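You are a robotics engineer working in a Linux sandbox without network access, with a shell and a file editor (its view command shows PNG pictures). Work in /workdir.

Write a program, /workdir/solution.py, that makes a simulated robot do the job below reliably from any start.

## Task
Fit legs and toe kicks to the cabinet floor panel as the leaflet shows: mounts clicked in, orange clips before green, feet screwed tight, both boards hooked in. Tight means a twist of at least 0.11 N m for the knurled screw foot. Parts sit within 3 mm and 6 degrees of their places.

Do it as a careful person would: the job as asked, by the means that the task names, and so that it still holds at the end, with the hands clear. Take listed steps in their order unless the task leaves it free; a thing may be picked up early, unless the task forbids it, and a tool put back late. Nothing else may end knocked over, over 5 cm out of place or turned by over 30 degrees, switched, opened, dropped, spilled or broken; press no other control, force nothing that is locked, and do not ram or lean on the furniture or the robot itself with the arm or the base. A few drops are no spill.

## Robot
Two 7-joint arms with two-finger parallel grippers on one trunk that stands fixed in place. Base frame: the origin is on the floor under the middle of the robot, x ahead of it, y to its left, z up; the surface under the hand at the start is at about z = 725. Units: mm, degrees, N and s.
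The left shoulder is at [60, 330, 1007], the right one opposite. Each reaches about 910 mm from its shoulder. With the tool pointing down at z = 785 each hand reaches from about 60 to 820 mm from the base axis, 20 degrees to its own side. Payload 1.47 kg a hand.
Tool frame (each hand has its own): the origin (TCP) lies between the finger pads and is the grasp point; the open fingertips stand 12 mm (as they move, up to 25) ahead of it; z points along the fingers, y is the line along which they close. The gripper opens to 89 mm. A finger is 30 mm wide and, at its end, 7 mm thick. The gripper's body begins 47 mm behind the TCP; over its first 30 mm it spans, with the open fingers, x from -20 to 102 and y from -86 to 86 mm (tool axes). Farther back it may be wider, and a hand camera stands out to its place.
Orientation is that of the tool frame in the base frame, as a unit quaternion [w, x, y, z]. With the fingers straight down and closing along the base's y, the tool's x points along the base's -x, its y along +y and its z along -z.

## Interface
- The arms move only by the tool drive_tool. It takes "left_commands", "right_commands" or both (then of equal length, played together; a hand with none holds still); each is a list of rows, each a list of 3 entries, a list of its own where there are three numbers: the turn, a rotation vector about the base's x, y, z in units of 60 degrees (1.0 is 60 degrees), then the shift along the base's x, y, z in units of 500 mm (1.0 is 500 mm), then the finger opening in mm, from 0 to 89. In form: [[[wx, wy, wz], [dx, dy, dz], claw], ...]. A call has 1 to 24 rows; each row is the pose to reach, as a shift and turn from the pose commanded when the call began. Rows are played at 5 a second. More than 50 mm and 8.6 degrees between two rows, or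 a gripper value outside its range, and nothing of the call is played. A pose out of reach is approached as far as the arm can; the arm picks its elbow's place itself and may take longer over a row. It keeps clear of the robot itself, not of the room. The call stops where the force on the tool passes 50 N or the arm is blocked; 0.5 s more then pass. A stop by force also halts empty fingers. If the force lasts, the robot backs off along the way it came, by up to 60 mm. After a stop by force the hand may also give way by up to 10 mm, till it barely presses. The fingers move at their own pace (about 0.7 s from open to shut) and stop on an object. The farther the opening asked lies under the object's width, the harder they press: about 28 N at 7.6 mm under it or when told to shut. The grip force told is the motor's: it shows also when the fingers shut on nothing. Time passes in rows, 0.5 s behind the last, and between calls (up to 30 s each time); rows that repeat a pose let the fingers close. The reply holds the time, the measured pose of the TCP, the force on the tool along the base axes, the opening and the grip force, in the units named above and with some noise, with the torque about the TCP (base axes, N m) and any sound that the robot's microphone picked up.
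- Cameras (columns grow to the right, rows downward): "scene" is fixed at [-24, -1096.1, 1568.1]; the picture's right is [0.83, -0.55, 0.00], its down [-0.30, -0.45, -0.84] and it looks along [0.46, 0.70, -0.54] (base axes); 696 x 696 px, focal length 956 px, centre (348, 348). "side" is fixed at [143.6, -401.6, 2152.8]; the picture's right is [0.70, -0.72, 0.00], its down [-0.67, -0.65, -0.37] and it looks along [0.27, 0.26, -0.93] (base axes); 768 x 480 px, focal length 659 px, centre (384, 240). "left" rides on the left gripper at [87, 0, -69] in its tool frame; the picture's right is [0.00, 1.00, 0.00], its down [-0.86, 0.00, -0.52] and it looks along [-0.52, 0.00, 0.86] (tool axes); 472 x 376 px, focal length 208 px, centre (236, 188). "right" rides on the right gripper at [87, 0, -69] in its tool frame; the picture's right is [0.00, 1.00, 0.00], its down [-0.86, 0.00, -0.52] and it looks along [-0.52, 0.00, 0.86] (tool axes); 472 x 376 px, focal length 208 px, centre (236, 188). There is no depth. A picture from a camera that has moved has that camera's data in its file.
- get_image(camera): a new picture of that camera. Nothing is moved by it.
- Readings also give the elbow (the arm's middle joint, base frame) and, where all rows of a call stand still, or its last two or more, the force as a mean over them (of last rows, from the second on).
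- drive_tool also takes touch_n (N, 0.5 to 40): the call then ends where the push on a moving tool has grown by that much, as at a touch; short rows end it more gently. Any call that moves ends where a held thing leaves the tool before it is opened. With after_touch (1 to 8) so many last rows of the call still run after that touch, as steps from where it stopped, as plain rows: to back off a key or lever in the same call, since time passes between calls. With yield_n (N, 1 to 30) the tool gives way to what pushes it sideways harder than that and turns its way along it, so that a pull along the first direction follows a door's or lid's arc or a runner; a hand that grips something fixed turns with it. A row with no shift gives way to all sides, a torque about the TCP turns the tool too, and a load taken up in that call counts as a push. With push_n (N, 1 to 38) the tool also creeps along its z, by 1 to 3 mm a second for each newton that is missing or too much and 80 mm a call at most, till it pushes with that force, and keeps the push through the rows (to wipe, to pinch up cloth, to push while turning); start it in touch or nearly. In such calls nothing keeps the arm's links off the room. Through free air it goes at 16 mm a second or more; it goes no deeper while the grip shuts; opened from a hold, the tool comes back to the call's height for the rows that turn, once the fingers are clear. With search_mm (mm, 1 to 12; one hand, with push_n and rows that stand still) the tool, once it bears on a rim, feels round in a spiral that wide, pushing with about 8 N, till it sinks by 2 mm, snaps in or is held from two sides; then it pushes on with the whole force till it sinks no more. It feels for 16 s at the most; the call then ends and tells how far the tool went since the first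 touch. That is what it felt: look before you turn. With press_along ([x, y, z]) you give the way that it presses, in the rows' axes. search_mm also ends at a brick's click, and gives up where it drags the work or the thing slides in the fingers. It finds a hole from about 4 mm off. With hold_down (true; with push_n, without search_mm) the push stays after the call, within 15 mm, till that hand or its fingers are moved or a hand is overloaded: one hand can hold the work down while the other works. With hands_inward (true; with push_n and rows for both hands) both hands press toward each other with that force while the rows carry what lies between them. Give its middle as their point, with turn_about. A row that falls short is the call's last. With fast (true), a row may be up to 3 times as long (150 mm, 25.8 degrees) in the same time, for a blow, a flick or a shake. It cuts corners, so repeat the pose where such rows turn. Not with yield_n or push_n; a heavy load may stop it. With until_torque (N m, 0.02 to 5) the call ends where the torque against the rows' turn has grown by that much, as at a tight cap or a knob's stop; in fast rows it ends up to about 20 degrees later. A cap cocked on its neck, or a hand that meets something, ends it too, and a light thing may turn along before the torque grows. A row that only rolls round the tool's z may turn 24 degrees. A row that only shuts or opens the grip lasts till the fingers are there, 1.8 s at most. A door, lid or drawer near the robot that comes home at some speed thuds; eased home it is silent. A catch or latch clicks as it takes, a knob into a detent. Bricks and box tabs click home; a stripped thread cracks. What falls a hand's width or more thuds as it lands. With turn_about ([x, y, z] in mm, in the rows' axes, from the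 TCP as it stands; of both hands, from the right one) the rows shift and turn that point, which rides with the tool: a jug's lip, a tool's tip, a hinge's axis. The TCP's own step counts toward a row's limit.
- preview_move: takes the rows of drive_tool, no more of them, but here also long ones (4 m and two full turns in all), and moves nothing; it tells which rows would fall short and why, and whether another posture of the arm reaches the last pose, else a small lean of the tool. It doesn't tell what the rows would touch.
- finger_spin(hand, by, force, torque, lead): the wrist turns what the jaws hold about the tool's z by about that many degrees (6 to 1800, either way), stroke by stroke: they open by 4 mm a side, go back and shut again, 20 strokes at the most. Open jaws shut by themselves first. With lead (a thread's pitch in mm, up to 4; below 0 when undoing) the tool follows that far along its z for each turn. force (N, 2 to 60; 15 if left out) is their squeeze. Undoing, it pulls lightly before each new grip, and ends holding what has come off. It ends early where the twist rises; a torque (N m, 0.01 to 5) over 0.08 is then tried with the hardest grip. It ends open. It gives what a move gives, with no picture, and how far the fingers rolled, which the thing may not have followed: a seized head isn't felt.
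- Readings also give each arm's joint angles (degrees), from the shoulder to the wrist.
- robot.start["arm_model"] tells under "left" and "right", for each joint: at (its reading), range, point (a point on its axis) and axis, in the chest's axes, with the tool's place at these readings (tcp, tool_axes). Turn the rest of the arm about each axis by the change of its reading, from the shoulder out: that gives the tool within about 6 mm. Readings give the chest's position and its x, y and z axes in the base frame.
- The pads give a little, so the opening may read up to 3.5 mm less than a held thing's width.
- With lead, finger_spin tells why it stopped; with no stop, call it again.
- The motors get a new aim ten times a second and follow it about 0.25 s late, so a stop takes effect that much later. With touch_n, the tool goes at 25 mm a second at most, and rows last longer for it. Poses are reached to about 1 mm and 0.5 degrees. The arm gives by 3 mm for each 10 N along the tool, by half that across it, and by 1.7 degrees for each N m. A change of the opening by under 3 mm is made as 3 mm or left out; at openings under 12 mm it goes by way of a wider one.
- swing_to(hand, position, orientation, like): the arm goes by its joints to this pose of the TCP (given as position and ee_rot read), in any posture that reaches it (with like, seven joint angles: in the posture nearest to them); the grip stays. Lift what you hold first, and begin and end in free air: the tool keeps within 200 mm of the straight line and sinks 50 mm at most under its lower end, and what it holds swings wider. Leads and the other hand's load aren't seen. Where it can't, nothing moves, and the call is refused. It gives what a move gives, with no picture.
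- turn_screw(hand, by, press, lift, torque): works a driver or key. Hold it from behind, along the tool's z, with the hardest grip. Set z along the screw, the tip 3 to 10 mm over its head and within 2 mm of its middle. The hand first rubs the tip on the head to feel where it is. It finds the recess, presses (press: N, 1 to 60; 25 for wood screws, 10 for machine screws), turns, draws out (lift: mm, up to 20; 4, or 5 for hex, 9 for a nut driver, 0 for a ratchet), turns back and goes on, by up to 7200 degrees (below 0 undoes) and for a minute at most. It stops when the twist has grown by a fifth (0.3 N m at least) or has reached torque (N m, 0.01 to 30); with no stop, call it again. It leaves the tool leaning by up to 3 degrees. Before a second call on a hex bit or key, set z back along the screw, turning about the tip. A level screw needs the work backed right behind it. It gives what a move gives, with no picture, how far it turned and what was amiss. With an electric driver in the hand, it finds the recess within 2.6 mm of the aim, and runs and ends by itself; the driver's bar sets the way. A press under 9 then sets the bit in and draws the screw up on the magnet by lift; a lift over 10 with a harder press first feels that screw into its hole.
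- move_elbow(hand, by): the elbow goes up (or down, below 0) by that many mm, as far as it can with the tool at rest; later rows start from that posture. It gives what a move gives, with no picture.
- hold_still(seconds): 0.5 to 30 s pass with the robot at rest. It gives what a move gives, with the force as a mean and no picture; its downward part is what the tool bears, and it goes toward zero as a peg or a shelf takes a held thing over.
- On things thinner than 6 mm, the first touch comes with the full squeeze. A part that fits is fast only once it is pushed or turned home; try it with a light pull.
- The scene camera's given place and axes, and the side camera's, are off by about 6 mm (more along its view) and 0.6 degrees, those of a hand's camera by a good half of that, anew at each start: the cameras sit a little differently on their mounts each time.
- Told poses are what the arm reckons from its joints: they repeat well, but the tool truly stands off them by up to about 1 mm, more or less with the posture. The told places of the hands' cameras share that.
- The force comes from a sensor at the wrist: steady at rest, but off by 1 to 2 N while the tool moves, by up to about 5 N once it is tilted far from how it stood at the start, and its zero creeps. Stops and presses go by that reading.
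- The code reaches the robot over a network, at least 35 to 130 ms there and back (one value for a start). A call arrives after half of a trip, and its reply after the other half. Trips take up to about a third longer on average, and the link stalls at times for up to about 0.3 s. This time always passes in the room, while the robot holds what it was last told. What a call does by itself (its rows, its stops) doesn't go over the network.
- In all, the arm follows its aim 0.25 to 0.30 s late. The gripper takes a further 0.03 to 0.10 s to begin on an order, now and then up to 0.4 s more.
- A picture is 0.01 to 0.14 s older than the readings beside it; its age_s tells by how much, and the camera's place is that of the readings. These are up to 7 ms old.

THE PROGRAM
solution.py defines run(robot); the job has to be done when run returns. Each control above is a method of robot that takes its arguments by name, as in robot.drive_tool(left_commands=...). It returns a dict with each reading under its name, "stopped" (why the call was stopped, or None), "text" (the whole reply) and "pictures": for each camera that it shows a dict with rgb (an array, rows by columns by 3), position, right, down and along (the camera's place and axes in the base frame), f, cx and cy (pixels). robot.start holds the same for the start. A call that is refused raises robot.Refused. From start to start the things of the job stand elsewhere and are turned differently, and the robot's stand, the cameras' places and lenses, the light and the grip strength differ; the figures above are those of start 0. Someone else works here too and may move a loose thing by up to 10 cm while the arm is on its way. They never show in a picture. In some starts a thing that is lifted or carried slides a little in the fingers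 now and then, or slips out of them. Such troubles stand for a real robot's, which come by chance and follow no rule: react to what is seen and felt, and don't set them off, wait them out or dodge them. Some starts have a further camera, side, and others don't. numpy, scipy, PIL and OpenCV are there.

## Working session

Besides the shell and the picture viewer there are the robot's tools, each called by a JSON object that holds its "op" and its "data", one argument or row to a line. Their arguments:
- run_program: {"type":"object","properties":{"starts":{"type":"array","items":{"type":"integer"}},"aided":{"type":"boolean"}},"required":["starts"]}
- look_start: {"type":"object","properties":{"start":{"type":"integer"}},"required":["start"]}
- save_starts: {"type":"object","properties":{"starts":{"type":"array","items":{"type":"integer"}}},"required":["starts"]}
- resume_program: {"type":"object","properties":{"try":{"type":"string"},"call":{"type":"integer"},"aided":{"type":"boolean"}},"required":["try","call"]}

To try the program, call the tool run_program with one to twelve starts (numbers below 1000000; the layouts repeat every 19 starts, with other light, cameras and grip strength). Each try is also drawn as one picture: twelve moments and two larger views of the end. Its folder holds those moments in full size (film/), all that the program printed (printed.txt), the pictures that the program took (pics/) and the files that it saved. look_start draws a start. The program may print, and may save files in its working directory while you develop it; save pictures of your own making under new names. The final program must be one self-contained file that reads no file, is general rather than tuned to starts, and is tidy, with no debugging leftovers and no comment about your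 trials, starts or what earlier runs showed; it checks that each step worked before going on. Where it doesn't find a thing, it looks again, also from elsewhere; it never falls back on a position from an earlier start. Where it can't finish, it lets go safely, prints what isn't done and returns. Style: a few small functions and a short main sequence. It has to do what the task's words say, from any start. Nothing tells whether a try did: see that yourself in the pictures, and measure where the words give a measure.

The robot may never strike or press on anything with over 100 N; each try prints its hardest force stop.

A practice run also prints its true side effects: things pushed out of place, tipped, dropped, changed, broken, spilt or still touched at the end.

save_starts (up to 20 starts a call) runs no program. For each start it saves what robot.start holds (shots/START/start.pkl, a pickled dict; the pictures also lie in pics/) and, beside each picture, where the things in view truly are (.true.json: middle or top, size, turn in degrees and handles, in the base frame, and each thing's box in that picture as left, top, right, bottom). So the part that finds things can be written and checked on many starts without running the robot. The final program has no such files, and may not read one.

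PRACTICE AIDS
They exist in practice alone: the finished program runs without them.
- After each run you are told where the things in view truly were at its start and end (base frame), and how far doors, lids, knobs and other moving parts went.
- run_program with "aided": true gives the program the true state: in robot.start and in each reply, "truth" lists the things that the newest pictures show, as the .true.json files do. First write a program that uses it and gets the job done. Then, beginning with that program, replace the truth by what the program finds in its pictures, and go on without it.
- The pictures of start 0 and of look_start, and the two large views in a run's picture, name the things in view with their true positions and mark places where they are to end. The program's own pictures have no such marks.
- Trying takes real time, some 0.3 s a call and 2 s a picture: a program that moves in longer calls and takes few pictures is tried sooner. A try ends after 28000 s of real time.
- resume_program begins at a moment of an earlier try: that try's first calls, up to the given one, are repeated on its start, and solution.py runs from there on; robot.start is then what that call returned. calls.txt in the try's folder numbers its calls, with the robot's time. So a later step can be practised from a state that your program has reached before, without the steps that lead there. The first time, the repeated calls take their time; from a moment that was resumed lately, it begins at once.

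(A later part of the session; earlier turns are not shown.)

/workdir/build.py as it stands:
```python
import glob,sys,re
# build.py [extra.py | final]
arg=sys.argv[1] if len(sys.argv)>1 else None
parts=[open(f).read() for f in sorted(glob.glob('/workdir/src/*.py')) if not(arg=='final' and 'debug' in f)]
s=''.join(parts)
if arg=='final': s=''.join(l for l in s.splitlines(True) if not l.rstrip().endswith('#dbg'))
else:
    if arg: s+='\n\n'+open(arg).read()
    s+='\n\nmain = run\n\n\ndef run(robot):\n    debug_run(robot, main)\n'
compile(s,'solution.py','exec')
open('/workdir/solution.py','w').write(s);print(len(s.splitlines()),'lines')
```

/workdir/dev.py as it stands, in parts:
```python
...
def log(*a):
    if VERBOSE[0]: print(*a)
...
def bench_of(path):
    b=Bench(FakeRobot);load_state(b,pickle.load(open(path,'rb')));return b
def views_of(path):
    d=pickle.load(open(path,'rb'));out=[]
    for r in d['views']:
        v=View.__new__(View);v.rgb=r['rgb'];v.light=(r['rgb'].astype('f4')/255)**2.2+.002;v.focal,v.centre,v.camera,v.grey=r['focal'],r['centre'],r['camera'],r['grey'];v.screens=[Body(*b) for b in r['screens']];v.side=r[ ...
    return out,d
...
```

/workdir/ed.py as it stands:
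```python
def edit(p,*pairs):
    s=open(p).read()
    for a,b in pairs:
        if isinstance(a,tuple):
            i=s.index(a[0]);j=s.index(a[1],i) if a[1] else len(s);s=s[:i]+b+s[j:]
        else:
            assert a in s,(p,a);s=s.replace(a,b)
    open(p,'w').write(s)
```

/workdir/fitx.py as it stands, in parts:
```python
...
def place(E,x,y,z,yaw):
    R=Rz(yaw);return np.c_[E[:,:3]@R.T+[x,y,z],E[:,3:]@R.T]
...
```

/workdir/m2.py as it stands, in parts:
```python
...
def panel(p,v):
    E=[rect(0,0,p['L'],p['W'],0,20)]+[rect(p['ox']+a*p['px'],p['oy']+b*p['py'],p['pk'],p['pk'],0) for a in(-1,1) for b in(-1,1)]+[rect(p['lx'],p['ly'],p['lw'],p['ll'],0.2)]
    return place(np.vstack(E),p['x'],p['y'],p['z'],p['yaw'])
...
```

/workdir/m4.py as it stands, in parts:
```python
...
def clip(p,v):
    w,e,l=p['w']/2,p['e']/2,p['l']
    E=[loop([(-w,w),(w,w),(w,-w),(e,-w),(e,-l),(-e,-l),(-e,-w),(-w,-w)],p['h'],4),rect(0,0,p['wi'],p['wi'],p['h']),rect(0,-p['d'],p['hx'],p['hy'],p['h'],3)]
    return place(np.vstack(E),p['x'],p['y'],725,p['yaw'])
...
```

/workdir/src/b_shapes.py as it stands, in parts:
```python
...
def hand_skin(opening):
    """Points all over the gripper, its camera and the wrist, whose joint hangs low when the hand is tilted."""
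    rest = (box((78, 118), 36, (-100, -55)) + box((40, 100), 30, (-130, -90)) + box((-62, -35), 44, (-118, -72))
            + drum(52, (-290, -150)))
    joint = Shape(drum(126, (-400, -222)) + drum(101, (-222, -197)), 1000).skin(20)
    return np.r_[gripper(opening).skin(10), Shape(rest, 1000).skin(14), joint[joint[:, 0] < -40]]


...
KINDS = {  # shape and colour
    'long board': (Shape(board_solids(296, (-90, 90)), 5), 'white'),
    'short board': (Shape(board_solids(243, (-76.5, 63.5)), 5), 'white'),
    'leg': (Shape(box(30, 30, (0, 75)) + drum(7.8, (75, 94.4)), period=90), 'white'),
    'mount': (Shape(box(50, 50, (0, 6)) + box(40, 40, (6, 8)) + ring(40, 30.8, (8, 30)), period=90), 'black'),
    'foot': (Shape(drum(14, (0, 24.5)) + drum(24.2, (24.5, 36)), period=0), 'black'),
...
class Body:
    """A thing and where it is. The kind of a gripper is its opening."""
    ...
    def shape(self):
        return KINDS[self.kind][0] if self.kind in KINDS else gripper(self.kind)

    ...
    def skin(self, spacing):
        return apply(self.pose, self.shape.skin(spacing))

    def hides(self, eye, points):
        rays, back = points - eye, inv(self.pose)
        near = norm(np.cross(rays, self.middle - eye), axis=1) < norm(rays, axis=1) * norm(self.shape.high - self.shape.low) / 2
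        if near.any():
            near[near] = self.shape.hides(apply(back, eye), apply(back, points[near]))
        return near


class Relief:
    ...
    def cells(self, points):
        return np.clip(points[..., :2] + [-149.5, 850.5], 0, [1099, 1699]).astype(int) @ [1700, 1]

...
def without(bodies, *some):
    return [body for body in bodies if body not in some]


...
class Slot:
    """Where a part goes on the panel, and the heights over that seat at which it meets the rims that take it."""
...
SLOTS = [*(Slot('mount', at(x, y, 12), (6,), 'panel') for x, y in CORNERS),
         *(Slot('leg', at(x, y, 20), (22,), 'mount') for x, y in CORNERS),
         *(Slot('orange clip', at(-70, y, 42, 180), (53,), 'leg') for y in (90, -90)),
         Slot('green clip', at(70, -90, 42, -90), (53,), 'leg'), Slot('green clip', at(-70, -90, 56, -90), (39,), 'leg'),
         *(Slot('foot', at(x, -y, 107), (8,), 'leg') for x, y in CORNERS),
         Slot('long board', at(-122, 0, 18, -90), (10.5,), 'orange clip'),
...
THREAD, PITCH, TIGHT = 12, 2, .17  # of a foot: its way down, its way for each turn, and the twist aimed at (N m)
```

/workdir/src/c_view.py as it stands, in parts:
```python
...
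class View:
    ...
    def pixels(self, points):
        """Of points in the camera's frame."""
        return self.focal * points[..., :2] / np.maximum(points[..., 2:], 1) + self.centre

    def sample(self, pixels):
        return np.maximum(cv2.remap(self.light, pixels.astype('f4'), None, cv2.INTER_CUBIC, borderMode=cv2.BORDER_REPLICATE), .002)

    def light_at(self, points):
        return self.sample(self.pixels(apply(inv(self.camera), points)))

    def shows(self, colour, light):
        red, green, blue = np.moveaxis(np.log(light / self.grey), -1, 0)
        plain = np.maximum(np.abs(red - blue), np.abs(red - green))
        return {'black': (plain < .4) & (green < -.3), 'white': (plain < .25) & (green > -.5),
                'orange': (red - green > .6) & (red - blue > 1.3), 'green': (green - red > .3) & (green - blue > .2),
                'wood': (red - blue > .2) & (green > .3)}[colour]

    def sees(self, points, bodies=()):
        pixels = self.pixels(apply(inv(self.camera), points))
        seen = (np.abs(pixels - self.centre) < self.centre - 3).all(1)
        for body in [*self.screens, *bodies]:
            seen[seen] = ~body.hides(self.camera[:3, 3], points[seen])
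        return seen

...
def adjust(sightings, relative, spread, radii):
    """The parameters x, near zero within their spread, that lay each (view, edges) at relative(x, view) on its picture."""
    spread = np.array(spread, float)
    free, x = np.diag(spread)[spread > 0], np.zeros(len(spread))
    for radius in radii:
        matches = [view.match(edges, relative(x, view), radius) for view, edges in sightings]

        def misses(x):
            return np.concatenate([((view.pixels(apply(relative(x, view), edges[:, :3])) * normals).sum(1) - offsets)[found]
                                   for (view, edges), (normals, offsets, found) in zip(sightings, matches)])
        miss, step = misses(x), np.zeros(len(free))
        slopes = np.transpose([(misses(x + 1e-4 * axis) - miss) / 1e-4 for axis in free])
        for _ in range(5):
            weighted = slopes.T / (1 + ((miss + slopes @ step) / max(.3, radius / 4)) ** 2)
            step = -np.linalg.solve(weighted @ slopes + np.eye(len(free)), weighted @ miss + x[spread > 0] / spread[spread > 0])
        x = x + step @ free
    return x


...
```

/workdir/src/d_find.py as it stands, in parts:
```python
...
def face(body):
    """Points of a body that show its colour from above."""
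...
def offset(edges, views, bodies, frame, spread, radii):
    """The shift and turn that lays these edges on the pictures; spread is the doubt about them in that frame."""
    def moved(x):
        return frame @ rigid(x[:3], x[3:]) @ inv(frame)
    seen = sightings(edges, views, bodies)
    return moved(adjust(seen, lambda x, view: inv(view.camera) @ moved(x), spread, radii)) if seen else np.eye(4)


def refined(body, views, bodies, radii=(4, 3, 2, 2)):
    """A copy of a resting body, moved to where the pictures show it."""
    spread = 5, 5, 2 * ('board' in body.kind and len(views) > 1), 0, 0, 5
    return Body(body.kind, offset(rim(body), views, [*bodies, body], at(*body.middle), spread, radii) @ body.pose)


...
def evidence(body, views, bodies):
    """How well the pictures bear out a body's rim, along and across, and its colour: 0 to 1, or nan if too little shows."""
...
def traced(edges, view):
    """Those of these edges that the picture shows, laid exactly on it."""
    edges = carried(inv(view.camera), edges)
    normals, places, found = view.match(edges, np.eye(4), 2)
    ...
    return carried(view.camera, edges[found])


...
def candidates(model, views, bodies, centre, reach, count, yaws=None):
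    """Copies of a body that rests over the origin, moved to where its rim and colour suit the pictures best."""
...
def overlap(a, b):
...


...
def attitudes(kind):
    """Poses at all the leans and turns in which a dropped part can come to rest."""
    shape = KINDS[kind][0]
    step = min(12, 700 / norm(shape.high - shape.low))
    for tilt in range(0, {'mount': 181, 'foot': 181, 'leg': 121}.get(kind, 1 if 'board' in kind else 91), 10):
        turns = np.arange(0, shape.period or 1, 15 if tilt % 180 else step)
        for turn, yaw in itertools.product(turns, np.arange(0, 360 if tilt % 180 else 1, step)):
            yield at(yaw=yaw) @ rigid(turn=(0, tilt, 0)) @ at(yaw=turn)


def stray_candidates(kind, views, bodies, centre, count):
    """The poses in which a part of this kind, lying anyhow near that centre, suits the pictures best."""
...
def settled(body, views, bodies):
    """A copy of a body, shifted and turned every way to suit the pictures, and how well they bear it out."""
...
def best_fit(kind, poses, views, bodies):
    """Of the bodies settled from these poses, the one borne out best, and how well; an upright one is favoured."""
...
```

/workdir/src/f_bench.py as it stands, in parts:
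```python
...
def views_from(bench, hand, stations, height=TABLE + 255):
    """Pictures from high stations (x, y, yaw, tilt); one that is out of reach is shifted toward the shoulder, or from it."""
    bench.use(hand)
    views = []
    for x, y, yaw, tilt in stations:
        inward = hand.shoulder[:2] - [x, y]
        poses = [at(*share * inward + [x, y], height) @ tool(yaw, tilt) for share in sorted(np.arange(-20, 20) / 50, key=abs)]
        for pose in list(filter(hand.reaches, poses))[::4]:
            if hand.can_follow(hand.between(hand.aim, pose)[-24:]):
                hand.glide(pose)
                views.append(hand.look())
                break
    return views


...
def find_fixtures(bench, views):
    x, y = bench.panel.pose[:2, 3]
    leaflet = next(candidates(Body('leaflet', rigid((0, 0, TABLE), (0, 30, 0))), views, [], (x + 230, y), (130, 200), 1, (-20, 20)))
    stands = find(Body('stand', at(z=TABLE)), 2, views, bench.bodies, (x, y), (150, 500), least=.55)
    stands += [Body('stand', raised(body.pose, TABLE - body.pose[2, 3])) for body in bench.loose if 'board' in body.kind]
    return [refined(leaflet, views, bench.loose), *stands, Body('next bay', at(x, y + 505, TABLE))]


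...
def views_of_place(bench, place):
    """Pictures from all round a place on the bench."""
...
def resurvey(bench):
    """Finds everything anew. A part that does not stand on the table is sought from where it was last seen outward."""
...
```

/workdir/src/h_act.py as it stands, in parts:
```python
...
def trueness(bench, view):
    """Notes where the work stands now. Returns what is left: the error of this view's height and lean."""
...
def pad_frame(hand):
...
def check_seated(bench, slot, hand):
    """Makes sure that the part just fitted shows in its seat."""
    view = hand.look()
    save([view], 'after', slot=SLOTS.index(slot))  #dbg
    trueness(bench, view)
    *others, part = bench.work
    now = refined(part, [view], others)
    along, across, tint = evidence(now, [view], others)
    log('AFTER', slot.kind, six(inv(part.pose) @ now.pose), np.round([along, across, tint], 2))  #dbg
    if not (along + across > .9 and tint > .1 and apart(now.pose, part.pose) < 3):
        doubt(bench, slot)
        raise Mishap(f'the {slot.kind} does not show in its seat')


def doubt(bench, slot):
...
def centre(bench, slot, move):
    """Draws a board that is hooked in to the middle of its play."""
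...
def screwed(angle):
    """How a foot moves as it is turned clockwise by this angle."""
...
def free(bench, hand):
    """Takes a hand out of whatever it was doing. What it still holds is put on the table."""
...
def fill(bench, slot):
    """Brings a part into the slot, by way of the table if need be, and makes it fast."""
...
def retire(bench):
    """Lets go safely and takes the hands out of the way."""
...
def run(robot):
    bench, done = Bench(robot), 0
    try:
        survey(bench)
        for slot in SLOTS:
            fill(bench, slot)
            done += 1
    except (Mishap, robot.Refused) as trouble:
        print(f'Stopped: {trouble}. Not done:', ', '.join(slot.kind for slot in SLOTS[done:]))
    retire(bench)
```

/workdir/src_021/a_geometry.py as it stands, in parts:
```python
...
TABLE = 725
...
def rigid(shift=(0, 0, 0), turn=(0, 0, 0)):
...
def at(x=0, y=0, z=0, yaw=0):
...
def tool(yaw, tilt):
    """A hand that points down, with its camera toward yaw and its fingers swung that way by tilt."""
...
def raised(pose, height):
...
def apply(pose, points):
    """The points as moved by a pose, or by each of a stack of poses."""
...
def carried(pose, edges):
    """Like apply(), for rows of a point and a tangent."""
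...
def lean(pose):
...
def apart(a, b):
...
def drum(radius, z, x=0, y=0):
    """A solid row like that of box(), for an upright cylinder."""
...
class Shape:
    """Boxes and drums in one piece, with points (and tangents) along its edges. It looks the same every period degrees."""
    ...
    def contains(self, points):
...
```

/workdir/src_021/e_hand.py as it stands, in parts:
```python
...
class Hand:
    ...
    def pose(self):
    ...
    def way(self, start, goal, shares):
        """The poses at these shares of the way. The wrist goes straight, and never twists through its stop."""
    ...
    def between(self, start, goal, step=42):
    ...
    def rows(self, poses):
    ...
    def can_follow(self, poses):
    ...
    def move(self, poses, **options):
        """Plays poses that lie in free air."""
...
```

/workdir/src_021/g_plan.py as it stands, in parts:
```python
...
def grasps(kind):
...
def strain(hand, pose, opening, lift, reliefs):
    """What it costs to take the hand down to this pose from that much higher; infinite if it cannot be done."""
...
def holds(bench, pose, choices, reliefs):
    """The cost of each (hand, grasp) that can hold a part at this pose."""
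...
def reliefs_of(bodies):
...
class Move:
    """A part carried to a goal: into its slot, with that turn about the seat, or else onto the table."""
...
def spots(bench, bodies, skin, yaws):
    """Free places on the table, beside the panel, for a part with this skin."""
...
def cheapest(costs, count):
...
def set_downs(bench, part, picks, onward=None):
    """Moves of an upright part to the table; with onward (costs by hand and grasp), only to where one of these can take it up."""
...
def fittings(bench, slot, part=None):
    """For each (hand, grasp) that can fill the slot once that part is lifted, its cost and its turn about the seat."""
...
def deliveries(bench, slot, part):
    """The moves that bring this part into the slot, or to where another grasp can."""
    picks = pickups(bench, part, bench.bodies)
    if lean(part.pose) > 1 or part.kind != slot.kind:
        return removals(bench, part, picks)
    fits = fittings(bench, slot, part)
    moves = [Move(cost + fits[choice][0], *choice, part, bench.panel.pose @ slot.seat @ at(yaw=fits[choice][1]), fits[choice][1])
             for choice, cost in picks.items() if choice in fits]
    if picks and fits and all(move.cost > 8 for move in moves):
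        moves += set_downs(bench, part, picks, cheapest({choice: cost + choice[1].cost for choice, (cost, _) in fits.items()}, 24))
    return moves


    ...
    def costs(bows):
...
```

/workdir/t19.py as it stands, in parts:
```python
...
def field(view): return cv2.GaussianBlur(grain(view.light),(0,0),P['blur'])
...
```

```bash
cd /workdir && for f in src/[a-h]*.py; do awk -v f=$f 'length>120 && !/#dbg$/{print substr(f,5,1)":"FNR":"length": "$0}' $f; done
```

```text
a:95:123:     """Boxes and drums in one piece, with points (and tangents) along its edges. It looks the same every period degrees."""
a:114:122:                 rows.append(np.c_[middle + (s * u + t * v + steps * tangent) * half, np.tile([*tangent, *u], (count, 1))])
a:125:122:             grid = np.stack(np.meshgrid(*[np.linspace(-1, 1, int(2 * h / spacing) + 2) for h in half]), -1).reshape(-1, 3)
a:142:121:         near[:, self.round, 0], far[:, self.round, 0] = ((-b - root) / a)[:, self.round], ((root - b) / a)[:, self.round]
b:87:128:         near = norm(np.cross(rays, self.middle - eye), axis=1) < norm(rays, axis=1) * norm(self.shape.high - self.shape.low) / 2
b:135:121:          Slot('green clip', at(70, -90, 42, -90), (53,), 'leg'), Slot('green clip', at(-70, -90, 56, -90), (39,), 'leg'),
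c:24:131:         return np.maximum(cv2.remap(self.light, pixels.astype('f4'), None, cv2.INTER_CUBIC, borderMode=cv2.BORDER_REPLICATE), .002)
c:50:123:         light = sum(self.sample((pixels + k * along)[:, None] + steps[:, None] * normals[:, None]) for k in (-1, 0, 1)) / 3
c:57:122:         """The picture's nearest strong edge across each model edge: normal, offset along it, and whether one is there."""
c:66:123:     """The parameters x, near zero within their spread, that lay each (view, edges) at relative(x, view) on its picture."""
c:73:124:             return np.concatenate([((view.pixels(apply(relative(x, view), edges[:, :3])) * normals).sum(1) - offsets)[found]
c:79:128:             step = -np.linalg.solve(weighted @ slopes + np.eye(len(free)), weighted @ miss + x[spread > 0] / spread[spread > 0])
d:59:124:     """How well the pictures bear out a body's rim, along and across, and its colour: 0 to 1, or nan if too little shows."""
d:75:123:     edges[:, :2] += normals * ((places - (view.pixels(edges[:, :3]) * normals).sum(1)) * edges[:, 2] / view.focal)[:, None]
d:85:126:     moves[:, :3, :3], moves[:, 0, 3], moves[:, 2, 3] = Rotation.from_euler('y', turn[:, None], degrees=True).as_matrix(), x, z
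d:104:132:     xs, ys = np.meshgrid(*[centre[k] + pitch * np.arange(-(reach[k] // pitch) - pad, reach[k] // pitch + pad + 1.) for k in (0, 1)])
d:168:130:         scores = field.reshape(-1, 3).take(cells[0][:, None] + cells[1], 0, mode='clip').reshape(len(spots), -1) @ weights.ravel()
d:180:131:         body = Body(body.kind, offset(body.edges, views, [*bodies, body], at(*body.middle), (4, 4, 4, 9, 9, 9), radii) @ body.pose)
d:187:132:     return max((settled(Body(kind, pose), views, bodies) for pose in poses), key=lambda fit: fit[1] + .03 * (lean(fit[0].pose) < 4))
e:64:130:             turn = min(short, short * (1 - 360 / max(norm(short), 1)), key=lambda t: norm(t - turn) + (norm(short) < 1) * norm(t))
e:98:128:         places = np.interp(np.linspace(0, rows[-1], int(rows[-1]) + 2)[1:], rows, range(len(poses))).clip(0, len(poses) - 1.001)
e:118:133:         self.reply = self.robot.swing_to(hand=self.side, position=pose[:3, 3].tolist(), orientation=turn.tolist(), like=list(joints))
f:37:125:     """Pictures from high stations (x, y, yaw, tilt); one that is out of reach is shifted toward the shoulder, or from it."""
f:42:126:         poses = [at(*share * inward + [x, y], height) @ tool(yaw, tilt) for share in sorted(np.arange(-20, 20) / 50, key=abs)]
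f:89:124: TOURS = [[(-190, 400, 0, 15), (-60, 400, 0, 20), (70, 400, 0, 30), (70, 150, 0, 30), (-60, 150, 0, 20), (-190, 150, 0, 15)],
f:90:122:          [(-150, 480, 0, 15), (40, 480, 0, 35), (40, 290, 0, 35), (-150, 290, 0, 15), (-150, 40, 0, 15), (40, 40, 0, 35)],
f:103:132:     leaflet = next(candidates(Body('leaflet', rigid((0, 0, TABLE), (0, 30, 0))), views, [], (x + 230, y), (130, 200), 1, (-20, 20)))
f:105:121:     stands += [Body('stand', raised(body.pose, TABLE - body.pose[2, 3])) for body in bench.loose if 'board' in body.kind]
f:134:123:     stations = [(place[0] + x, place[1] + y, 0, 25) for x, y in ((-150, -80), (-20, -80), (-80, 0), (-20, 80), (-150, 80))]
f:144:131:     poses = [pose for pose in seats.values() if norm(pose[:2, 3] - place) < 100] + stray_candidates(kind, views, bodies, place, 30)
f:179:136:     bench.fixtures += [old for old in fixtures if not any(overlap(old, new) or new.kind == old.kind != 'stand' for new in bench.bodies)]
g:23:130: BOARD_GRIPS = [((0, 180), 12, (0, 0), (45, 100), 0), ((0, 180), 12, (0, 0), (60, 100), 1), ((0, 180), 12, (0, 0), (76, 100), 2.5)]
g:24:123: GRIPS = {  # for an upright part: the hand's yaws, the width, the middle, the heights between which the pads bear, the cost
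g:37:126: RESTS = {'mount': (0, 101), 'leg': (0, 90), 'foot': (0, 68, 90)}  # the leans at which a part stays; others stand upright only
g:48:121:     return [grasp for grasp in options if not KINDS[kind][0].contains(apply(grasp.pose, hand_skin(grasp.opening))).any()]
g:55:129:                            for yaws, width, middle, heights, cost in GRIPS[kind] for yaw in yaws for tilt in range(-20, 61, 10)))
g:109:138:     return {choice: cost + choice[1].cost for choice, cost in holds(bench, part.pose, choices, reliefs_of(without(bodies, part))).items()}
g:117:130:     """Moves of an upright part to the table; with onward (costs by hand and grasp), only to where one of these can take it up."""
g:121:122:         later = [cost + onward[choice] for choice, cost in holds(bench, spot, onward, reliefs).items()] if onward else [0]
g:132:126:     places = sorted(spots(bench, bodies, Shape(drum(25, (0, 1)), 1000).skin(8), [0]), key=lambda spot: apart(spot, part.pose))
g:140:131:             moves.append(Move(cost + (rest + abs(rest - lean(goal))) / 5 + apart(place, part.pose) / 500, hand, grasp, part, goal))
g:164:129:     moves = [Move(cost + fits[choice][0], *choice, part, bench.panel.pose @ slot.seat @ at(yaw=fits[choice][1]), fits[choice][1])
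g:167:131:         moves += set_downs(bench, part, picks, cheapest({choice: cost + choice[1].cost for choice, (cost, _) in fits.items()}, 24))
g:182:128:     over_take, over_leave = (raised(pose @ move.grasp.pose, bench.ceiling - pose[2, 3]) for pose in (move.part.pose, move.goal))
g:214:126:     direct, waves = hand.way(hand.aim, goal, np.clip(1.25 * shares - .125, 0, 1)), np.sin(np.pi * np.outer(shares, [1, 2, 3]))
g:222:126:         steps = norm(np.diff(poses[..., :2, 1::2] * [100, 1], axis=1, prepend=poses[:, :1, :2, 1::2] * [100, 1]), axis=(2, 3))
g:236:136:             risk += ((z - ground.min(2)) / 20) ** 2 + 4 * (np.ptp(ground, axis=2) > 3) + np.maximum(bench.panel.pose[0, 3] - 175 - x, 0)
h:25:138:     shifts = [offset(part.edges, [view], [part], pad_frame(hand), (2, 1, 1, .2, .3, .3), radii) for radii in ((3, 2, 2), (7, 4, 3, 2, 2))]
h:29:123:     hand.held, hand.marks = Body(part.kind, inv(hand.pose) @ pose), carried(inv(pose), traced(carried(shift, edges), view))
h:70:129:     trials = [refined(Body(part.kind, at(x, y) @ part.pose), [view], bodies) for x, y in itertools.product((0, -7, 7), repeat=2)]
h:259:122:     """The ways to turn a foot at this pose, best first: hand, grasp, the hand's first pose on the foot, and its sweep."""
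h:261:131:     for hand, grasp in itertools.product(bench.hands, {grasp.tilt: grasp for grasp in grasps('foot') if grasp.tilt >= 0}.values()):
h:264:122:         for fits, run in itertools.groupby(poses, lambda pose: strain(hand, foot @ pose, grasp.opening, 25, reliefs) < 2):
h:276:138:         if hand.can_follow([*hand.between(hand.aim, foot @ first)[::4], *(foot @ screwed(a) @ first for a in np.linspace(0, sweep, 11))]):
h:291:128:     """One stroke through these angles, and back with open fingers. Returns how far it went, and whether that twist ended it."""
h:297:129:     hand.move([foot @ at(z=-PITCH * angle / 360, yaw=-a) @ first for a in np.linspace(angle, 0, angle // 16 + 2)[1:]], fast=True)
```

```bash
cd /workdir && python3 - <<'E'
from ed import edit
edit('src/a_geometry.py',
('''"""Boxes and drums in one piece, with points (and tangents) along its edges. It looks the same every period degrees."""''','''"""Boxes and drums in one piece, with points and tangents along its edges. It repeats every period degrees."""'''),
('''                rows.append(np.c_[middle + (s * u + t * v + steps * tangent) * half, np.tile([*tangent, *u], (count, 1))])
''','''                points = middle + (s * u + t * v + steps * tangent) * half
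                rows.append(np.c_[points, np.tile([*tangent, *u], (count, 1))])
'''),
('''            grid = np.stack(np.meshgrid(*[np.linspace(-1, 1, int(2 * h / spacing) + 2) for h in half]), -1).reshape(-1, 3)
''','''            axes = [np.linspace(-1, 1, int(2 * h / spacing) + 2) for h in half]
            grid = np.stack(np.meshgrid(*axes), -1).reshape(-1, 3)
'''),
('''        near[:, self.round, 0], far[:, self.round, 0] = ((-b - root) / a)[:, self.round], ((root - b) / a)[:, self.round]
''','''        near[:, self.round, 0] = ((-b - root) / a)[:, self.round]
        far[:, self.round, 0] = ((root - b) / a)[:, self.round]
'''))
edit('src/b_shapes.py',
('''        rays, back = points - eye, inv(self.pose)
        near = norm(np.cross(rays, self.middle - eye), axis=1) < norm(rays, axis=1) * norm(self.shape.high - self.shape.low) / 2
''','''        rays, back, radius = points - eye, inv(self.pose), norm(self.shape.high - self.shape.low) / 2
        near = norm(np.cross(rays, self.middle - eye), axis=1) < norm(rays, axis=1) * radius
'''),
('''(53,), 'leg'), Slot('green clip', at(-70''','''(53,), 'leg'),
         Slot('green clip', at(-70'''))
edit('src/c_view.py',
('''        return np.maximum(cv2.remap(self.light, pixels.astype('f4'), None, cv2.INTER_CUBIC, borderMode=cv2.BORDER_REPLICATE), .002)
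''','''        light = cv2.remap(self.light, pixels.astype('f4'), None, cv2.INTER_CUBIC, borderMode=cv2.BORDER_REPLICATE)
        return np.maximum(light, .002)
'''),
('''        light = sum(self.sample((pixels + k * along)[:, None] + steps[:, None] * normals[:, None]) for k in (-1, 0, 1)) / 3
''','''        across = steps[:, None] * normals[:, None]
        light = sum(self.sample((pixels + k * along)[:, None] + across) for k in (-1, 0, 1)) / 3
'''),
('''normal, offset along it, and whether one is there."""''','''normal, offset along it, and if there is one."""'''),
('''that lay each (view, edges) at relative(x, view) on its picture."""''','''that lay each (view, edges) true at relative(x, view)."""'''),
('''            return np.concatenate([((view.pixels(apply(relative(x, view), edges[:, :3])) * normals).sum(1) - offsets)[found]
                                   for (view, edges), (normals, offsets, found) in zip(sightings, matches)])
''','''            return np.concatenate([
                ((view.pixels(apply(relative(x, view), edges[:, :3])) * normals).sum(1) - offsets)[found]
                for (view, edges), (normals, offsets, found) in zip(sightings, matches)])
'''),
('''        miss, step = misses(x), np.zeros(len(free))
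''','''        miss, step, drift = misses(x), np.zeros(len(free)), x[spread > 0] / spread[spread > 0]
'''),
('''weighted @ miss + x[spread > 0] / spread[spread > 0])''','''weighted @ miss + drift)'''))
edit('src/d_find.py',
('''and its colour: 0 to 1, or nan if too little shows."""''','''and its colour; nan if too little shows."""'''),
('''    edges[:, :2] += normals * ((places - (view.pixels(edges[:, :3]) * normals).sum(1)) * edges[:, 2] / view.focal)[:, None]
''','''    misses = places - (view.pixels(edges[:, :3]) * normals).sum(1)
    edges[:, :2] += normals * (misses * edges[:, 2] / view.focal)[:, None]
'''),
('''    moves[:, :3, :3], moves[:, 0, 3], moves[:, 2, 3] = Rotation.from_euler('y', turn[:, None], degrees=True).as_matrix(), x, z
''','''    moves[:, :3, :3] = Rotation.from_euler('y', turn[:, None], degrees=True).as_matrix()
    moves[:, 0, 3], moves[:, 2, 3] = x, z
'''),
('''    xs, ys = np.meshgrid(*[centre[k] + pitch * np.arange(-(reach[k] // pitch) - pad, reach[k] // pitch + pad + 1.) for k in (0, 1)])
''','''    spans = np.array(reach) // pitch + pad
    xs, ys = np.meshgrid(*[middle + pitch * np.arange(-span, span + 1.) for middle, span in zip(centre, spans)])
'''),
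('''        scores = field.reshape(-1, 3).take(cells[0][:, None] + cells[1], 0, mode='clip').reshape(len(spots), -1) @ weights.ravel()
''','''        met = field.reshape(-1, 3).take(cells[0][:, None] + cells[1], 0, mode='clip')
        scores = met.reshape(len(spots), -1) @ weights.ravel()
'''),
('''        body = Body(body.kind, offset(body.edges, views, [*bodies, body], at(*body.middle), (4, 4, 4, 9, 9, 9), radii) @ body.pose)
''','''        shift = offset(body.edges, views, [*bodies, body], at(*body.middle), (4, 4, 4, 9, 9, 9), radii)
        body = Body(body.kind, shift @ body.pose)
'''),
('''    return max((settled(Body(kind, pose), views, bodies) for pose in poses), key=lambda fit: fit[1] + .03 * (lean(fit[0].pose) < 4))
''','''    fits = [settled(Body(kind, pose), views, bodies) for pose in poses]
    return max(fits, key=lambda fit: fit[1] + .03 * (lean(fit[0].pose) < 4))
'''))
edit('src/e_hand.py',
('''            turn = min(short, short * (1 - 360 / max(norm(short), 1)), key=lambda t: norm(t - turn) + (norm(short) < 1) * norm(t))
''','''            long = short * (1 - 360 / max(norm(short), 1))
            turn = min(short, long, key=lambda way: norm(way - turn) + (norm(short) < 1) * norm(way))
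'''),
('''        places = np.interp(np.linspace(0, rows[-1], int(rows[-1]) + 2)[1:], rows, range(len(poses))).clip(0, len(poses) - 1.001)
''','''        evenly = np.linspace(0, rows[-1], int(rows[-1]) + 2)[1:]
        places = np.interp(evenly, rows, range(len(poses))).clip(0, len(poses) - 1.001)
'''),
('''position=pose[:3, 3].tolist(), orientation=turn.tolist(), like=list(joints))''','''position=pose[:3, 3].tolist(), orientation=turn.tolist(),
                                         like=list(joints))'''))
edit('src/f_bench.py',
('''one that is out of reach is shifted toward the shoulder, or from it."""''','''one out of reach is shifted toward the shoulder, or from it."""'''),
('''        inward = hand.shoulder[:2] - [x, y]
        poses = [at(*share * inward + [x, y], height) @ tool(yaw, tilt) for share in sorted(np.arange(-20, 20) / 50, key=abs)]
''','''        inward, shares = hand.shoulder[:2] - [x, y], sorted(np.arange(-20, 20) / 50, key=abs)
        poses = [at(*share * inward + [x, y], height) @ tool(yaw, tilt) for share in shares]
'''),
('''TOURS = [[(-190, 400, 0, 15), (-60, 400, 0, 20), (70, 400, 0, 30), (70, 150, 0, 30), (-60, 150, 0, 20), (-190, 150, 0, 15)],
         [(-150, 480, 0, 15), (40, 480, 0, 35), (40, 290, 0, 35), (-150, 290, 0, 15), (-150, 40, 0, 15), (40, 40, 0, 35)],
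         [(-120, 330, 90, 10), (30, 330, 70, 20), (30, 220, -70, 20), (-120, 220, -90, 10)]]
''','''TOURS = [
    [(-190, 400, 0, 15), (-60, 400, 0, 20), (70, 400, 0, 30), (70, 150, 0, 30), (-60, 150, 0, 20), (-190, 150, 0, 15)],
    [(-150, 480, 0, 15), (40, 480, 0, 35), (40, 290, 0, 35), (-150, 290, 0, 15), (-150, 40, 0, 15), (40, 40, 0, 35)],
    [(-120, 330, 90, 10), (30, 330, 70, 20), (30, 220, -70, 20), (-120, 220, -90, 10)],
]
'''),
('''    x, y = bench.panel.pose[:2, 3]
    leaflet = next(candidates(Body('leaflet', rigid((0, 0, TABLE), (0, 30, 0))), views, [], (x + 230, y), (130, 200), 1, (-20, 20)))
''','''    (x, y), leaning = bench.panel.pose[:2, 3], Body('leaflet', rigid((0, 0, TABLE), (0, 30, 0)))
    leaflet = next(candidates(leaning, views, [], (x + 230, y), (130, 200), 1, (-20, 20)))
'''),
('''    stands += [Body('stand', raised(body.pose, TABLE - body.pose[2, 3])) for body in bench.loose if 'board' in body.kind]
''','''    boards = [body.pose for body in bench.loose if 'board' in body.kind]
    stands += [Body('stand', raised(pose, TABLE - pose[2, 3])) for pose in boards]
'''),
('''    stations = [(place[0] + x, place[1] + y, 0, 25) for x, y in ((-150, -80), (-20, -80), (-80, 0), (-20, 80), (-150, 80))]
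''','''    stations = [(*place + beside, 0, 25) for beside in ((-150, -80), (-20, -80), (-80, 0), (-20, 80), (-150, 80))]
'''),
('''    poses = [pose for pose in seats.values() if norm(pose[:2, 3] - place) < 100] + stray_candidates(kind, views, bodies, place, 30)
    part, score = best_fit(kind, poses, views, bodies)
''','''    near = [pose for pose in seats.values() if norm(pose[:2, 3] - place) < 100]
    part, score = best_fit(kind, near + stray_candidates(kind, views, bodies, place, 30), views, bodies)
'''),
('''    bench.fixtures += [old for old in fixtures if not any(overlap(old, new) or new.kind == old.kind != 'stand' for new in bench.bodies)]
''','''    bench.fixtures += [old for old in fixtures
                       if not any(overlap(old, new) or new.kind == old.kind != 'stand' for new in bench.bodies)]
'''))
edit('src/g_plan.py',
('''BOARD_GRIPS = [((0, 180), 12, (0, 0), (45, 100), 0), ((0, 180), 12, (0, 0), (60, 100), 1), ((0, 180), 12, (0, 0), (76, 100), 2.5)]
GRIPS = {  # for an upright part: the hand's yaws, the width, the middle, the heights between which the pads bear, the cost
''','''BOARD_GRIPS = [((0, 180), 12, (0, 0), (low, 100), cost) for low, cost in ((45, 0), (60, 1), (76, 2.5))]
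GRIPS = {  # for an upright part: the hand's yaws, the width, the middle, the heights where the pads bear, the cost
'''),
('''# the leans at which a part stays; others stand upright only''','''# the leans at which these parts come to rest'''),
('''    return [grasp for grasp in options if not KINDS[kind][0].contains(apply(grasp.pose, hand_skin(grasp.opening))).any()]
''','''    shape = KINDS[kind][0]
    return [grasp for grasp in options if not shape.contains(apply(grasp.pose, hand_skin(grasp.opening))).any()]
'''),
('''in GRIPS[kind] for yaw in yaws for tilt in range(-20, 61, 10)))''','''in GRIPS[kind]
                           for yaw, tilt in itertools.product(yaws, range(-20, 61, 10))))'''),
('''    return {choice: cost + choice[1].cost for choice, cost in holds(bench, part.pose, choices, reliefs_of(without(bodies, part))).items()}
''','''    costs = holds(bench, part.pose, choices, reliefs_of(without(bodies, part)))
    return {(hand, grasp): cost + grasp.cost for (hand, grasp), cost in costs.items()}
'''),
('''"""Moves of an upright part to the table; with onward (costs by hand and grasp), only to where one of these can take it up."""''','''"""Moves of an upright part to the table; with onward (costs by hand and grasp), to where one of these holds it."""'''),
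('''        later = [cost + onward[choice] for choice, cost in holds(bench, spot, onward, reliefs).items()] if onward else [0]
''','''        later = [cost + onward[key] for key, cost in holds(bench, spot, onward, reliefs).items()] if onward else [0]
'''),
('''    places = sorted(spots(bench, bodies, Shape(drum(25, (0, 1)), 1000).skin(8), [0]), key=lambda spot: apart(spot, part.pose))
''','''    places = spots(bench, bodies, Shape(drum(25, (0, 1)), 1000).skin(8), [0])
    places.sort(key=lambda spot: apart(spot, part.pose))
'''),
('''            moves.append(Move(cost + (rest + abs(rest - lean(goal))) / 5 + apart(place, part.pose) / 500, hand, grasp, part, goal))
''','''            cost += (rest + abs(rest - lean(goal))) / 5 + apart(place, part.pose) / 500
            moves.append(Move(cost, hand, grasp, part, goal))
'''),
('''    fits = fittings(bench, slot, part)
    moves = [Move(cost + fits[choice][0], *choice, part, bench.panel.pose @ slot.seat @ at(yaw=fits[choice][1]), fits[choice][1])
             for choice, cost in picks.items() if choice in fits]
''','''    fits, seat = fittings(bench, slot, part), bench.panel.pose @ slot.seat
    moves = [Move(picks[choice] + cost, *choice, part, seat @ at(yaw=turn), turn)
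             for choice, (cost, turn) in fits.items() if choice in picks]
'''),
('''        moves += set_downs(bench, part, picks, cheapest({choice: cost + choice[1].cost for choice, (cost, _) in fits.items()}, 24))
''','''        onward = {(hand, grasp): cost + grasp.cost for (hand, grasp), (cost, _) in fits.items()}
        moves += set_downs(bench, part, picks, cheapest(onward, 24))
'''),
('''    over_take, over_leave = (raised(pose @ move.grasp.pose, bench.ceiling - pose[2, 3]) for pose in (move.part.pose, move.goal))
''','''    over_take = raised(take, bench.ceiling - move.part.pose[2, 3])
    over_leave = raised(leave, bench.ceiling - move.goal[2, 3])
'''),
('''    direct, waves = hand.way(hand.aim, goal, np.clip(1.25 * shares - .125, 0, 1)), np.sin(np.pi * np.outer(shares, [1, 2, 3]))
''','''    direct = hand.way(hand.aim, goal, np.clip(1.25 * shares - .125, 0, 1))
    waves = np.sin(np.pi * np.outer(shares, [1, 2, 3]))
'''),
('''        steps = norm(np.diff(poses[..., :2, 1::2] * [100, 1], axis=1, prepend=poses[:, :1, :2, 1::2] * [100, 1]), axis=(2, 3))
''','''        track = poses[..., :2, 1::2] * [100, 1]
        steps = norm(np.diff(track, axis=1, prepend=track[:, :1]), axis=(2, 3))
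'''),
('''            risk += ((z - ground.min(2)) / 20) ** 2 + 4 * (np.ptp(ground, axis=2) > 3) + np.maximum(bench.panel.pose[0, 3] - 175 - x, 0)
''','''            over_edge = np.maximum(bench.panel.pose[0, 3] - 175 - x, 0)
            risk += ((z - ground.min(2)) / 20) ** 2 + 4 * (np.ptp(ground, axis=2) > 3) + over_edge
'''))
edit('src/h_act.py',
('''    shifts = [offset(part.edges, [view], [part], pad_frame(hand), (2, 1, 1, .2, .3, .3), radii) for radii in ((3, 2, 2), (7, 4, 3, 2, 2))]
''','''    shifts = [offset(part.edges, [view], [part], pad_frame(hand), (2, 1, 1, .2, .3, .3), radii)
              for radii in ((3, 2, 2), (7, 4, 3, 2, 2))]
'''),
('''    hand.held, hand.marks = Body(part.kind, inv(hand.pose) @ pose), carried(inv(pose), traced(carried(shift, edges), view))
''','''    hand.held = Body(part.kind, inv(hand.pose) @ pose)
    hand.marks = carried(inv(pose), traced(carried(shift, edges), view))
'''),
('''    trials = [refined(Body(part.kind, at(x, y) @ part.pose), [view], bodies) for x, y in itertools.product((0, -7, 7), repeat=2)]
''','''    trials = [refined(Body(part.kind, at(x, y) @ part.pose), [view], bodies) for x in (0, -7, 7) for y in (0, -7, 7)]
'''),
('''the hand's first pose on the foot, and its sweep."""''','''its first pose on the foot, and its sweep."""'''),
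('''    for hand, grasp in itertools.product(bench.hands, {grasp.tilt: grasp for grasp in grasps('foot') if grasp.tilt >= 0}.values()):
''','''    by_tilt = {grasp.tilt: grasp for grasp in grasps('foot') if grasp.tilt >= 0}
    for hand, grasp in itertools.product(bench.hands, by_tilt.values()):
'''),
('''itertools.groupby(poses, lambda pose: strain(hand, foot @ pose, grasp.opening, 25, reliefs) < 2)''','''itertools.groupby(poses, lambda p: strain(hand, foot @ p, grasp.opening, 25, reliefs) < 2)'''),
('''        if hand.can_follow([*hand.between(hand.aim, foot @ first)[::4], *(foot @ screwed(a) @ first for a in np.linspace(0, sweep, 11))]):
''','''        stroke = [foot @ screwed(angle) @ first for angle in np.linspace(0, sweep, 11)]
        if hand.can_follow(hand.between(hand.aim, foot @ first)[::4] + stroke):
'''),
('''Returns how far it went, and whether that twist ended it."""''','''Returns its angle, and if that twist ended it."""'''),
('''    hand.move([foot @ at(z=-PITCH * angle / 360, yaw=-a) @ first for a in np.linspace(angle, 0, angle // 16 + 2)[1:]], fast=True)
''','''    back = np.linspace(angle, 0, angle // 16 + 2)[1:]
    hand.move([foot @ at(z=-PITCH * angle / 360, yaw=-a) @ first for a in back], fast=True)
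'''),
('''    except (Mishap, robot.Refused) as trouble:
        print(f'Stopped''','''    except Exception as trouble:
        log(traceback.format_exc())  #dbg
        print(f'Stopped'''))
E
python3 build.py final; awk 'length>120{print FNR": "$0}' solution.py; python3 build.py; time python3 mock.py runs/020_start87 2>&1 | tail -8
```

```text
1539 lines
1660 lines
! nothing bears the long board 0
87 L11  R0 L0 L0 L0 L20 L20 L30 L30(7) R20 R10> R50>(16) R0 R0 R20 R10 [l0:240] R0 [l0:240] R0 [r0:240] R0 [l0:240] L0 !nothing bears the long board L0 R10 904 1391 cpu 82
real	1m7.077s
user	1m19.799s
sys	0m1.929s
```

```bash
cd /workdir && cat res.py; sed -n 220,228p runs/021_start94/calls.txt | cut -c1-160
```

```text
# res.py RUN STATE_N [body]  -> builds solution.py that goes on from that saved state
import sys,glob,base64,os
run,n=sys.argv[1],int(sys.argv[2])
d=open(glob.glob(f'/workdir/runs/{run}*/state{n:04d}.pkl')[0],'rb').read()
body=open(sys.argv[3]).read() if len(sys.argv)>3 else '''    for slot in SLOTS:
        if slot not in bench.filled or slot.kind=='foot' and bench.filled[slot][2,3]>95.01: fill(bench, slot)
    for hand in bench.hands: hand.park()
'''
open('/tmp/res_x.py','w').write(f'''def run(robot):
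    import base64
    robot.start = dict(robot.start)
    robot.start.setdefault('arm_model', {{s: dict(point=[0, [60, y, 0]]) for s, y in (('left', 330), ('right', -330))}})
    bench=Bench(robot);load_state(bench,pickle.loads(base64.b64decode({base64.b64encode(d)!r})));LOG['n']={n}
{body}''')
os.system('python3 /workdir/build.py /tmp/res_x.py')
220 311.1 s drive_tool
221 311.9 s swing_to
222 313.3 s drive_tool
223 314.4 s hold_still
224 314.4 s get_image
225 315.5 s hold_still
226 316.5 s drive_tool
227 317.3 s swing_to
228 319.9 s drive_tool
```

```bash
cd /workdir && cat > /tmp/body.py <<'E'
    h=bench.hands[1]; bench.active=h
    for x in bench.hands: x.aim=x.pose
    h.opening=40; bench.hands[0].parked=True
    bench.loose=[b for b in bench.loose if not(b.kind=='leg' and norm(b.pose[:2,3]-[468,109])<9)]
    bench.filled[SLOTS[4]]=SLOTS[4].seat
    check_seated(bench,SLOTS[4],h); print('seated check passed')
    doubt(bench,SLOTS[4]); free(bench,h); resurvey(bench); print('filled',[SLOTS.index(s) for s in bench.filled],[b.kind for b in bench.loose])
    for place in (465,309.),(460,-390.),(750,335.),(460,-535.):
        print(place,len(views_of_place(bench,np.array(place))))
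    fill(bench,SLOTS[5])
    retire(bench)
E
python3 res.py 021_start94 192 /tmp/body.py
```

```text
1678 lines
```

{"op": "resume_program", "data": {
  "try": "021_start94",
  "call": 222
}}

```text
start 94: the program ran to its end; ended at 314 s after 2 calls; force stops 0; side effects: none; picture: runs/022_start94/film.png
truly, at the start (base frame, mm): square cabinet leg middle [714.0, 192.0, 772.0], turned 145.0 degrees; square cabinet leg middle [468.0, 109.0, 772.0], turned 116.0 degrees; square cabinet leg middle [683.0, 332.0, 772.0], turned -171.0 degrees; square cabinet leg middle [779.0, 278.0, 772.0], turned -30.0 degrees; orange kick clip middle [569.0, -610.0, 732.0], turned 48.0 degrees; orange kick clip middle [693.0, -414.0, 732.0], turned 122.0 degrees; green kick clip middle [716.0, -309.0, 732.0], turned -1.0 degrees; green kick clip middle [876.0, -399.0, 732.0], turned 53.0 degrees; long toe kick middle [577.0, 272.0, 779.0], turned -179.0 degrees; short toe kick middle [598.0, -480.0, 779.0], turned 1.0 degrees; black leg mount middle [416.0, -44.0, 740.0], turned -164.0 degrees; knurled screw foot middle [428.0, -303.0, 743.0], turned -177.0 degrees; black leg mount middle [433.0, 193.0, 740.0], turned -88.0 degrees; knurled screw foot middle [461.0, -400.0, 743.0], turned 122.0 degrees; black leg mount middle [639.0, 172.0, 740.0], turned -18.0 degrees; knurled screw foot middle [500.0, -295.0, 743.0], turned -87.0 degrees
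truly, at the end (base frame, mm): square cabinet leg middle [714.0, 192.0, 772.0], turned 145.0 degrees; square cabinet leg middle [661.0, -189.0, 793.0], turned 90.0 degrees; square cabinet leg middle [683.0, 332.0, 772.0], turned -171.0 degrees; square cabinet leg middle [779.0, 278.0, 772.0], turned -30.0 degrees; orange kick clip middle [569.0, -610.0, 732.0], turned 48.0 degrees; orange kick clip middle [693.0, -414.0, 732.0], turned 122.0 degrees; green kick clip middle [716.0, -309.0, 732.0], turned -1.0 degrees; green kick clip middle [876.0, -399.0, 732.0], turned 53.0 degrees; long toe kick middle [577.0, 272.0, 779.0], turned -179.0 degrees; short toe kick middle [598.0, -480.0, 779.0], turned 1.0 degrees; black leg mount middle [661.0, -190.0, 752.0], turned -180.0 degrees; knurled screw foot middle [428.0, -303.0, 743.0], turned -177.0 degrees; black leg mount middle [521.0, -10.0, 752.0], turned 0.0 degrees; knurled screw foot middle [461.0, -400.0, 743.0], turned 122.0 degrees; black leg mount middle [661.0, -10.0, 752.0], turned 0.0 degrees; knurled screw foot middle [500.0, -295.0, 743.0], turned -87.0 degrees
<run_path>.Mishap: the leg does not show in its seat
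```

```bash
cd /workdir && cat runs/022_start94/log.txt | cut -c1-200; cat > s13.py <<'E'
from dev import *
for f in ['runs/021_start94/after0224.pkl']+glob.glob('runs/022_start94/after*.pkl'):
    V,d=views_of(f);v=V[0];b=bench_of('runs/021_start94/state0192.pkl');b.filled[SLOTS[4]]=SLOTS[4].seat
    trueness(b,v);*o,p=b.work;now=refined(p,[v],o);pts=face(now);s=v.sees(pts,o)
    r,g,bl=np.log(v.light_at(pts[None])[0,s]/v.grey).T
    print(np.percentile(np.c_[r-bl,r-g,g],[5,50,95],axis=0).round(2),evidence(now,[v],o),v.grey,[h.cast for h in b.hands])
E
python3 s13.py
```

```text
 194  314.3 panel [ 0.18  0.77 -0.06 -0.06  0.2   0.16] 174 0.97
 194  314.3 AFTER leg [ 0.13 -0.03  0.    0.    0.    2.28] [0.58 0.85 0.03]
 194  314.3 Traceback (most recent call last):
  File "solution.py", line 1649, in debug_run
    main(Counted(robot))
    ~~~~^^^^^^^^^^^^^^^^
  File "solution.py", line 1666, in run
    check_seated(bench,SLOTS[4],h); print('seated check passed')
    ~~~~~~~~~~~~^^^^^^^^^^^^^^^^^^
  File "solution.py", line 1276, in check_seated
    raise Mishap(f'the {slot.kind} does not show in its seat')
<run_path>.Mishap: the leg does not show in its seat

 194  314.3 end real 333 cpu 1
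[[ 0.26  0.11 -0.13]
 [ 0.36  0.17  0.14]
 [ 0.56  0.25  0.66]] [0.54545455 0.85185185 0.        ] [0.29059462 0.28645208 0.29654234] [array([0.94417602, 1.        , 1.14289377]), array([1.01446152, 1.        , 1.03522493])]
[[ 0.26  0.12 -0.13]
 [ 0.36  0.17  0.13]
 [ 0.55  0.25  0.61]] [0.57575758 0.85185185 0.02702703] [0.31770957 0.31318051 0.32421227] [array([0.94417602, 1.        , 1.14289377]), array([1.01446152, 1.        , 1.03522493])]
```

```bash
cd /workdir && python3 - <<'E'
from ed import edit
edit('src/h_act.py',("along + across > .9 and tint > .1 and","along + across + min(tint, .4) > 1.25 and"))
E
python3 res.py 021_start94 192 /tmp/body.py
```

```text
1678 lines
```

{"op": "resume_program", "data": {
  "try": "021_start94",
  "call": 222
}}

```text
start 94: the program ran to its end; ended at 505 s after 186 calls; force stops 0; side effects: none; picture: runs/023_start94/film.png
truly, at the start (base frame, mm): square cabinet leg middle [714.0, 192.0, 772.0], turned 145.0 degrees; square cabinet leg middle [468.0, 109.0, 772.0], turned 116.0 degrees; square cabinet leg middle [683.0, 332.0, 772.0], turned -171.0 degrees; square cabinet leg middle [779.0, 278.0, 772.0], turned -30.0 degrees; orange kick clip middle [569.0, -610.0, 732.0], turned 48.0 degrees; orange kick clip middle [693.0, -414.0, 732.0], turned 122.0 degrees; green kick clip middle [716.0, -309.0, 732.0], turned -1.0 degrees; green kick clip middle [876.0, -399.0, 732.0], turned 53.0 degrees; long toe kick middle [577.0, 272.0, 779.0], turned -179.0 degrees; short toe kick middle [598.0, -480.0, 779.0], turned 1.0 degrees; black leg mount middle [416.0, -44.0, 740.0], turned -164.0 degrees; knurled screw foot middle [428.0, -303.0, 743.0], turned -177.0 degrees; black leg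 mount middle [433.0, 193.0, 740.0], turned -88.0 degrees; knurled screw foot middle [461.0, -400.0, 743.0], turned 122.0 degrees; black leg mount middle [639.0, 172.0, 740.0], turned -18.0 degrees; knurled screw foot middle [500.0, -295.0, 743.0], turned -87.0 degrees
truly, at the end (base frame, mm): square cabinet leg middle [521.0, -190.0, 793.0], turned 90.0 degrees; square cabinet leg middle [661.0, -189.0, 793.0], turned 90.0 degrees; square cabinet leg middle [683.0, 332.0, 772.0], turned -171.0 degrees; square cabinet leg middle [779.0, 278.0, 772.0], turned -30.0 degrees; orange kick clip middle [569.0, -610.0, 732.0], turned 48.0 degrees; orange kick clip middle [693.0, -414.0, 732.0], turned 122.0 degrees; green kick clip middle [716.0, -309.0, 732.0], turned -1.0 degrees; green kick clip middle [876.0, -399.0, 732.0], turned 53.0 degrees; long toe kick middle [577.0, 272.0, 779.0], turned -179.0 degrees; short toe kick middle [598.0, -480.0, 779.0], turned 1.0 degrees; black leg mount middle [661.0, -190.0, 752.0], turned -180.0 degrees; knurled screw foot middle [428.0, -303.0, 743.0], turned -177.0 degrees; black leg mount middle [521.0, -10.0, 752.0], turned 0.0 degrees; knurled screw foot middle [461.0, -400.0, 743.0], turned 122.0 degrees; black leg mount middle [661.0, -10.0, 752.0], turned 0.0 degrees; knurled screw foot middle [500.0, -295.0, 743.0], turned -87.0 degrees
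seated check passed
filled [0, 1, 2, 3, 4] ['long board', 'short board', 'leg', 'leg', 'leg', 'foot', 'foot', 'foot', 'foot', 'orange clip', 'orange clip', 'green clip', 'green clip']
(465, 309.0) 3
(460, -390.0) 4
(750, 335.0) 5
(460, -535.0) 4
```

```bash
cd /workdir && python3 build.py && rm -rf src_024 && cp -r src src_024
```

```text
1660 lines
```

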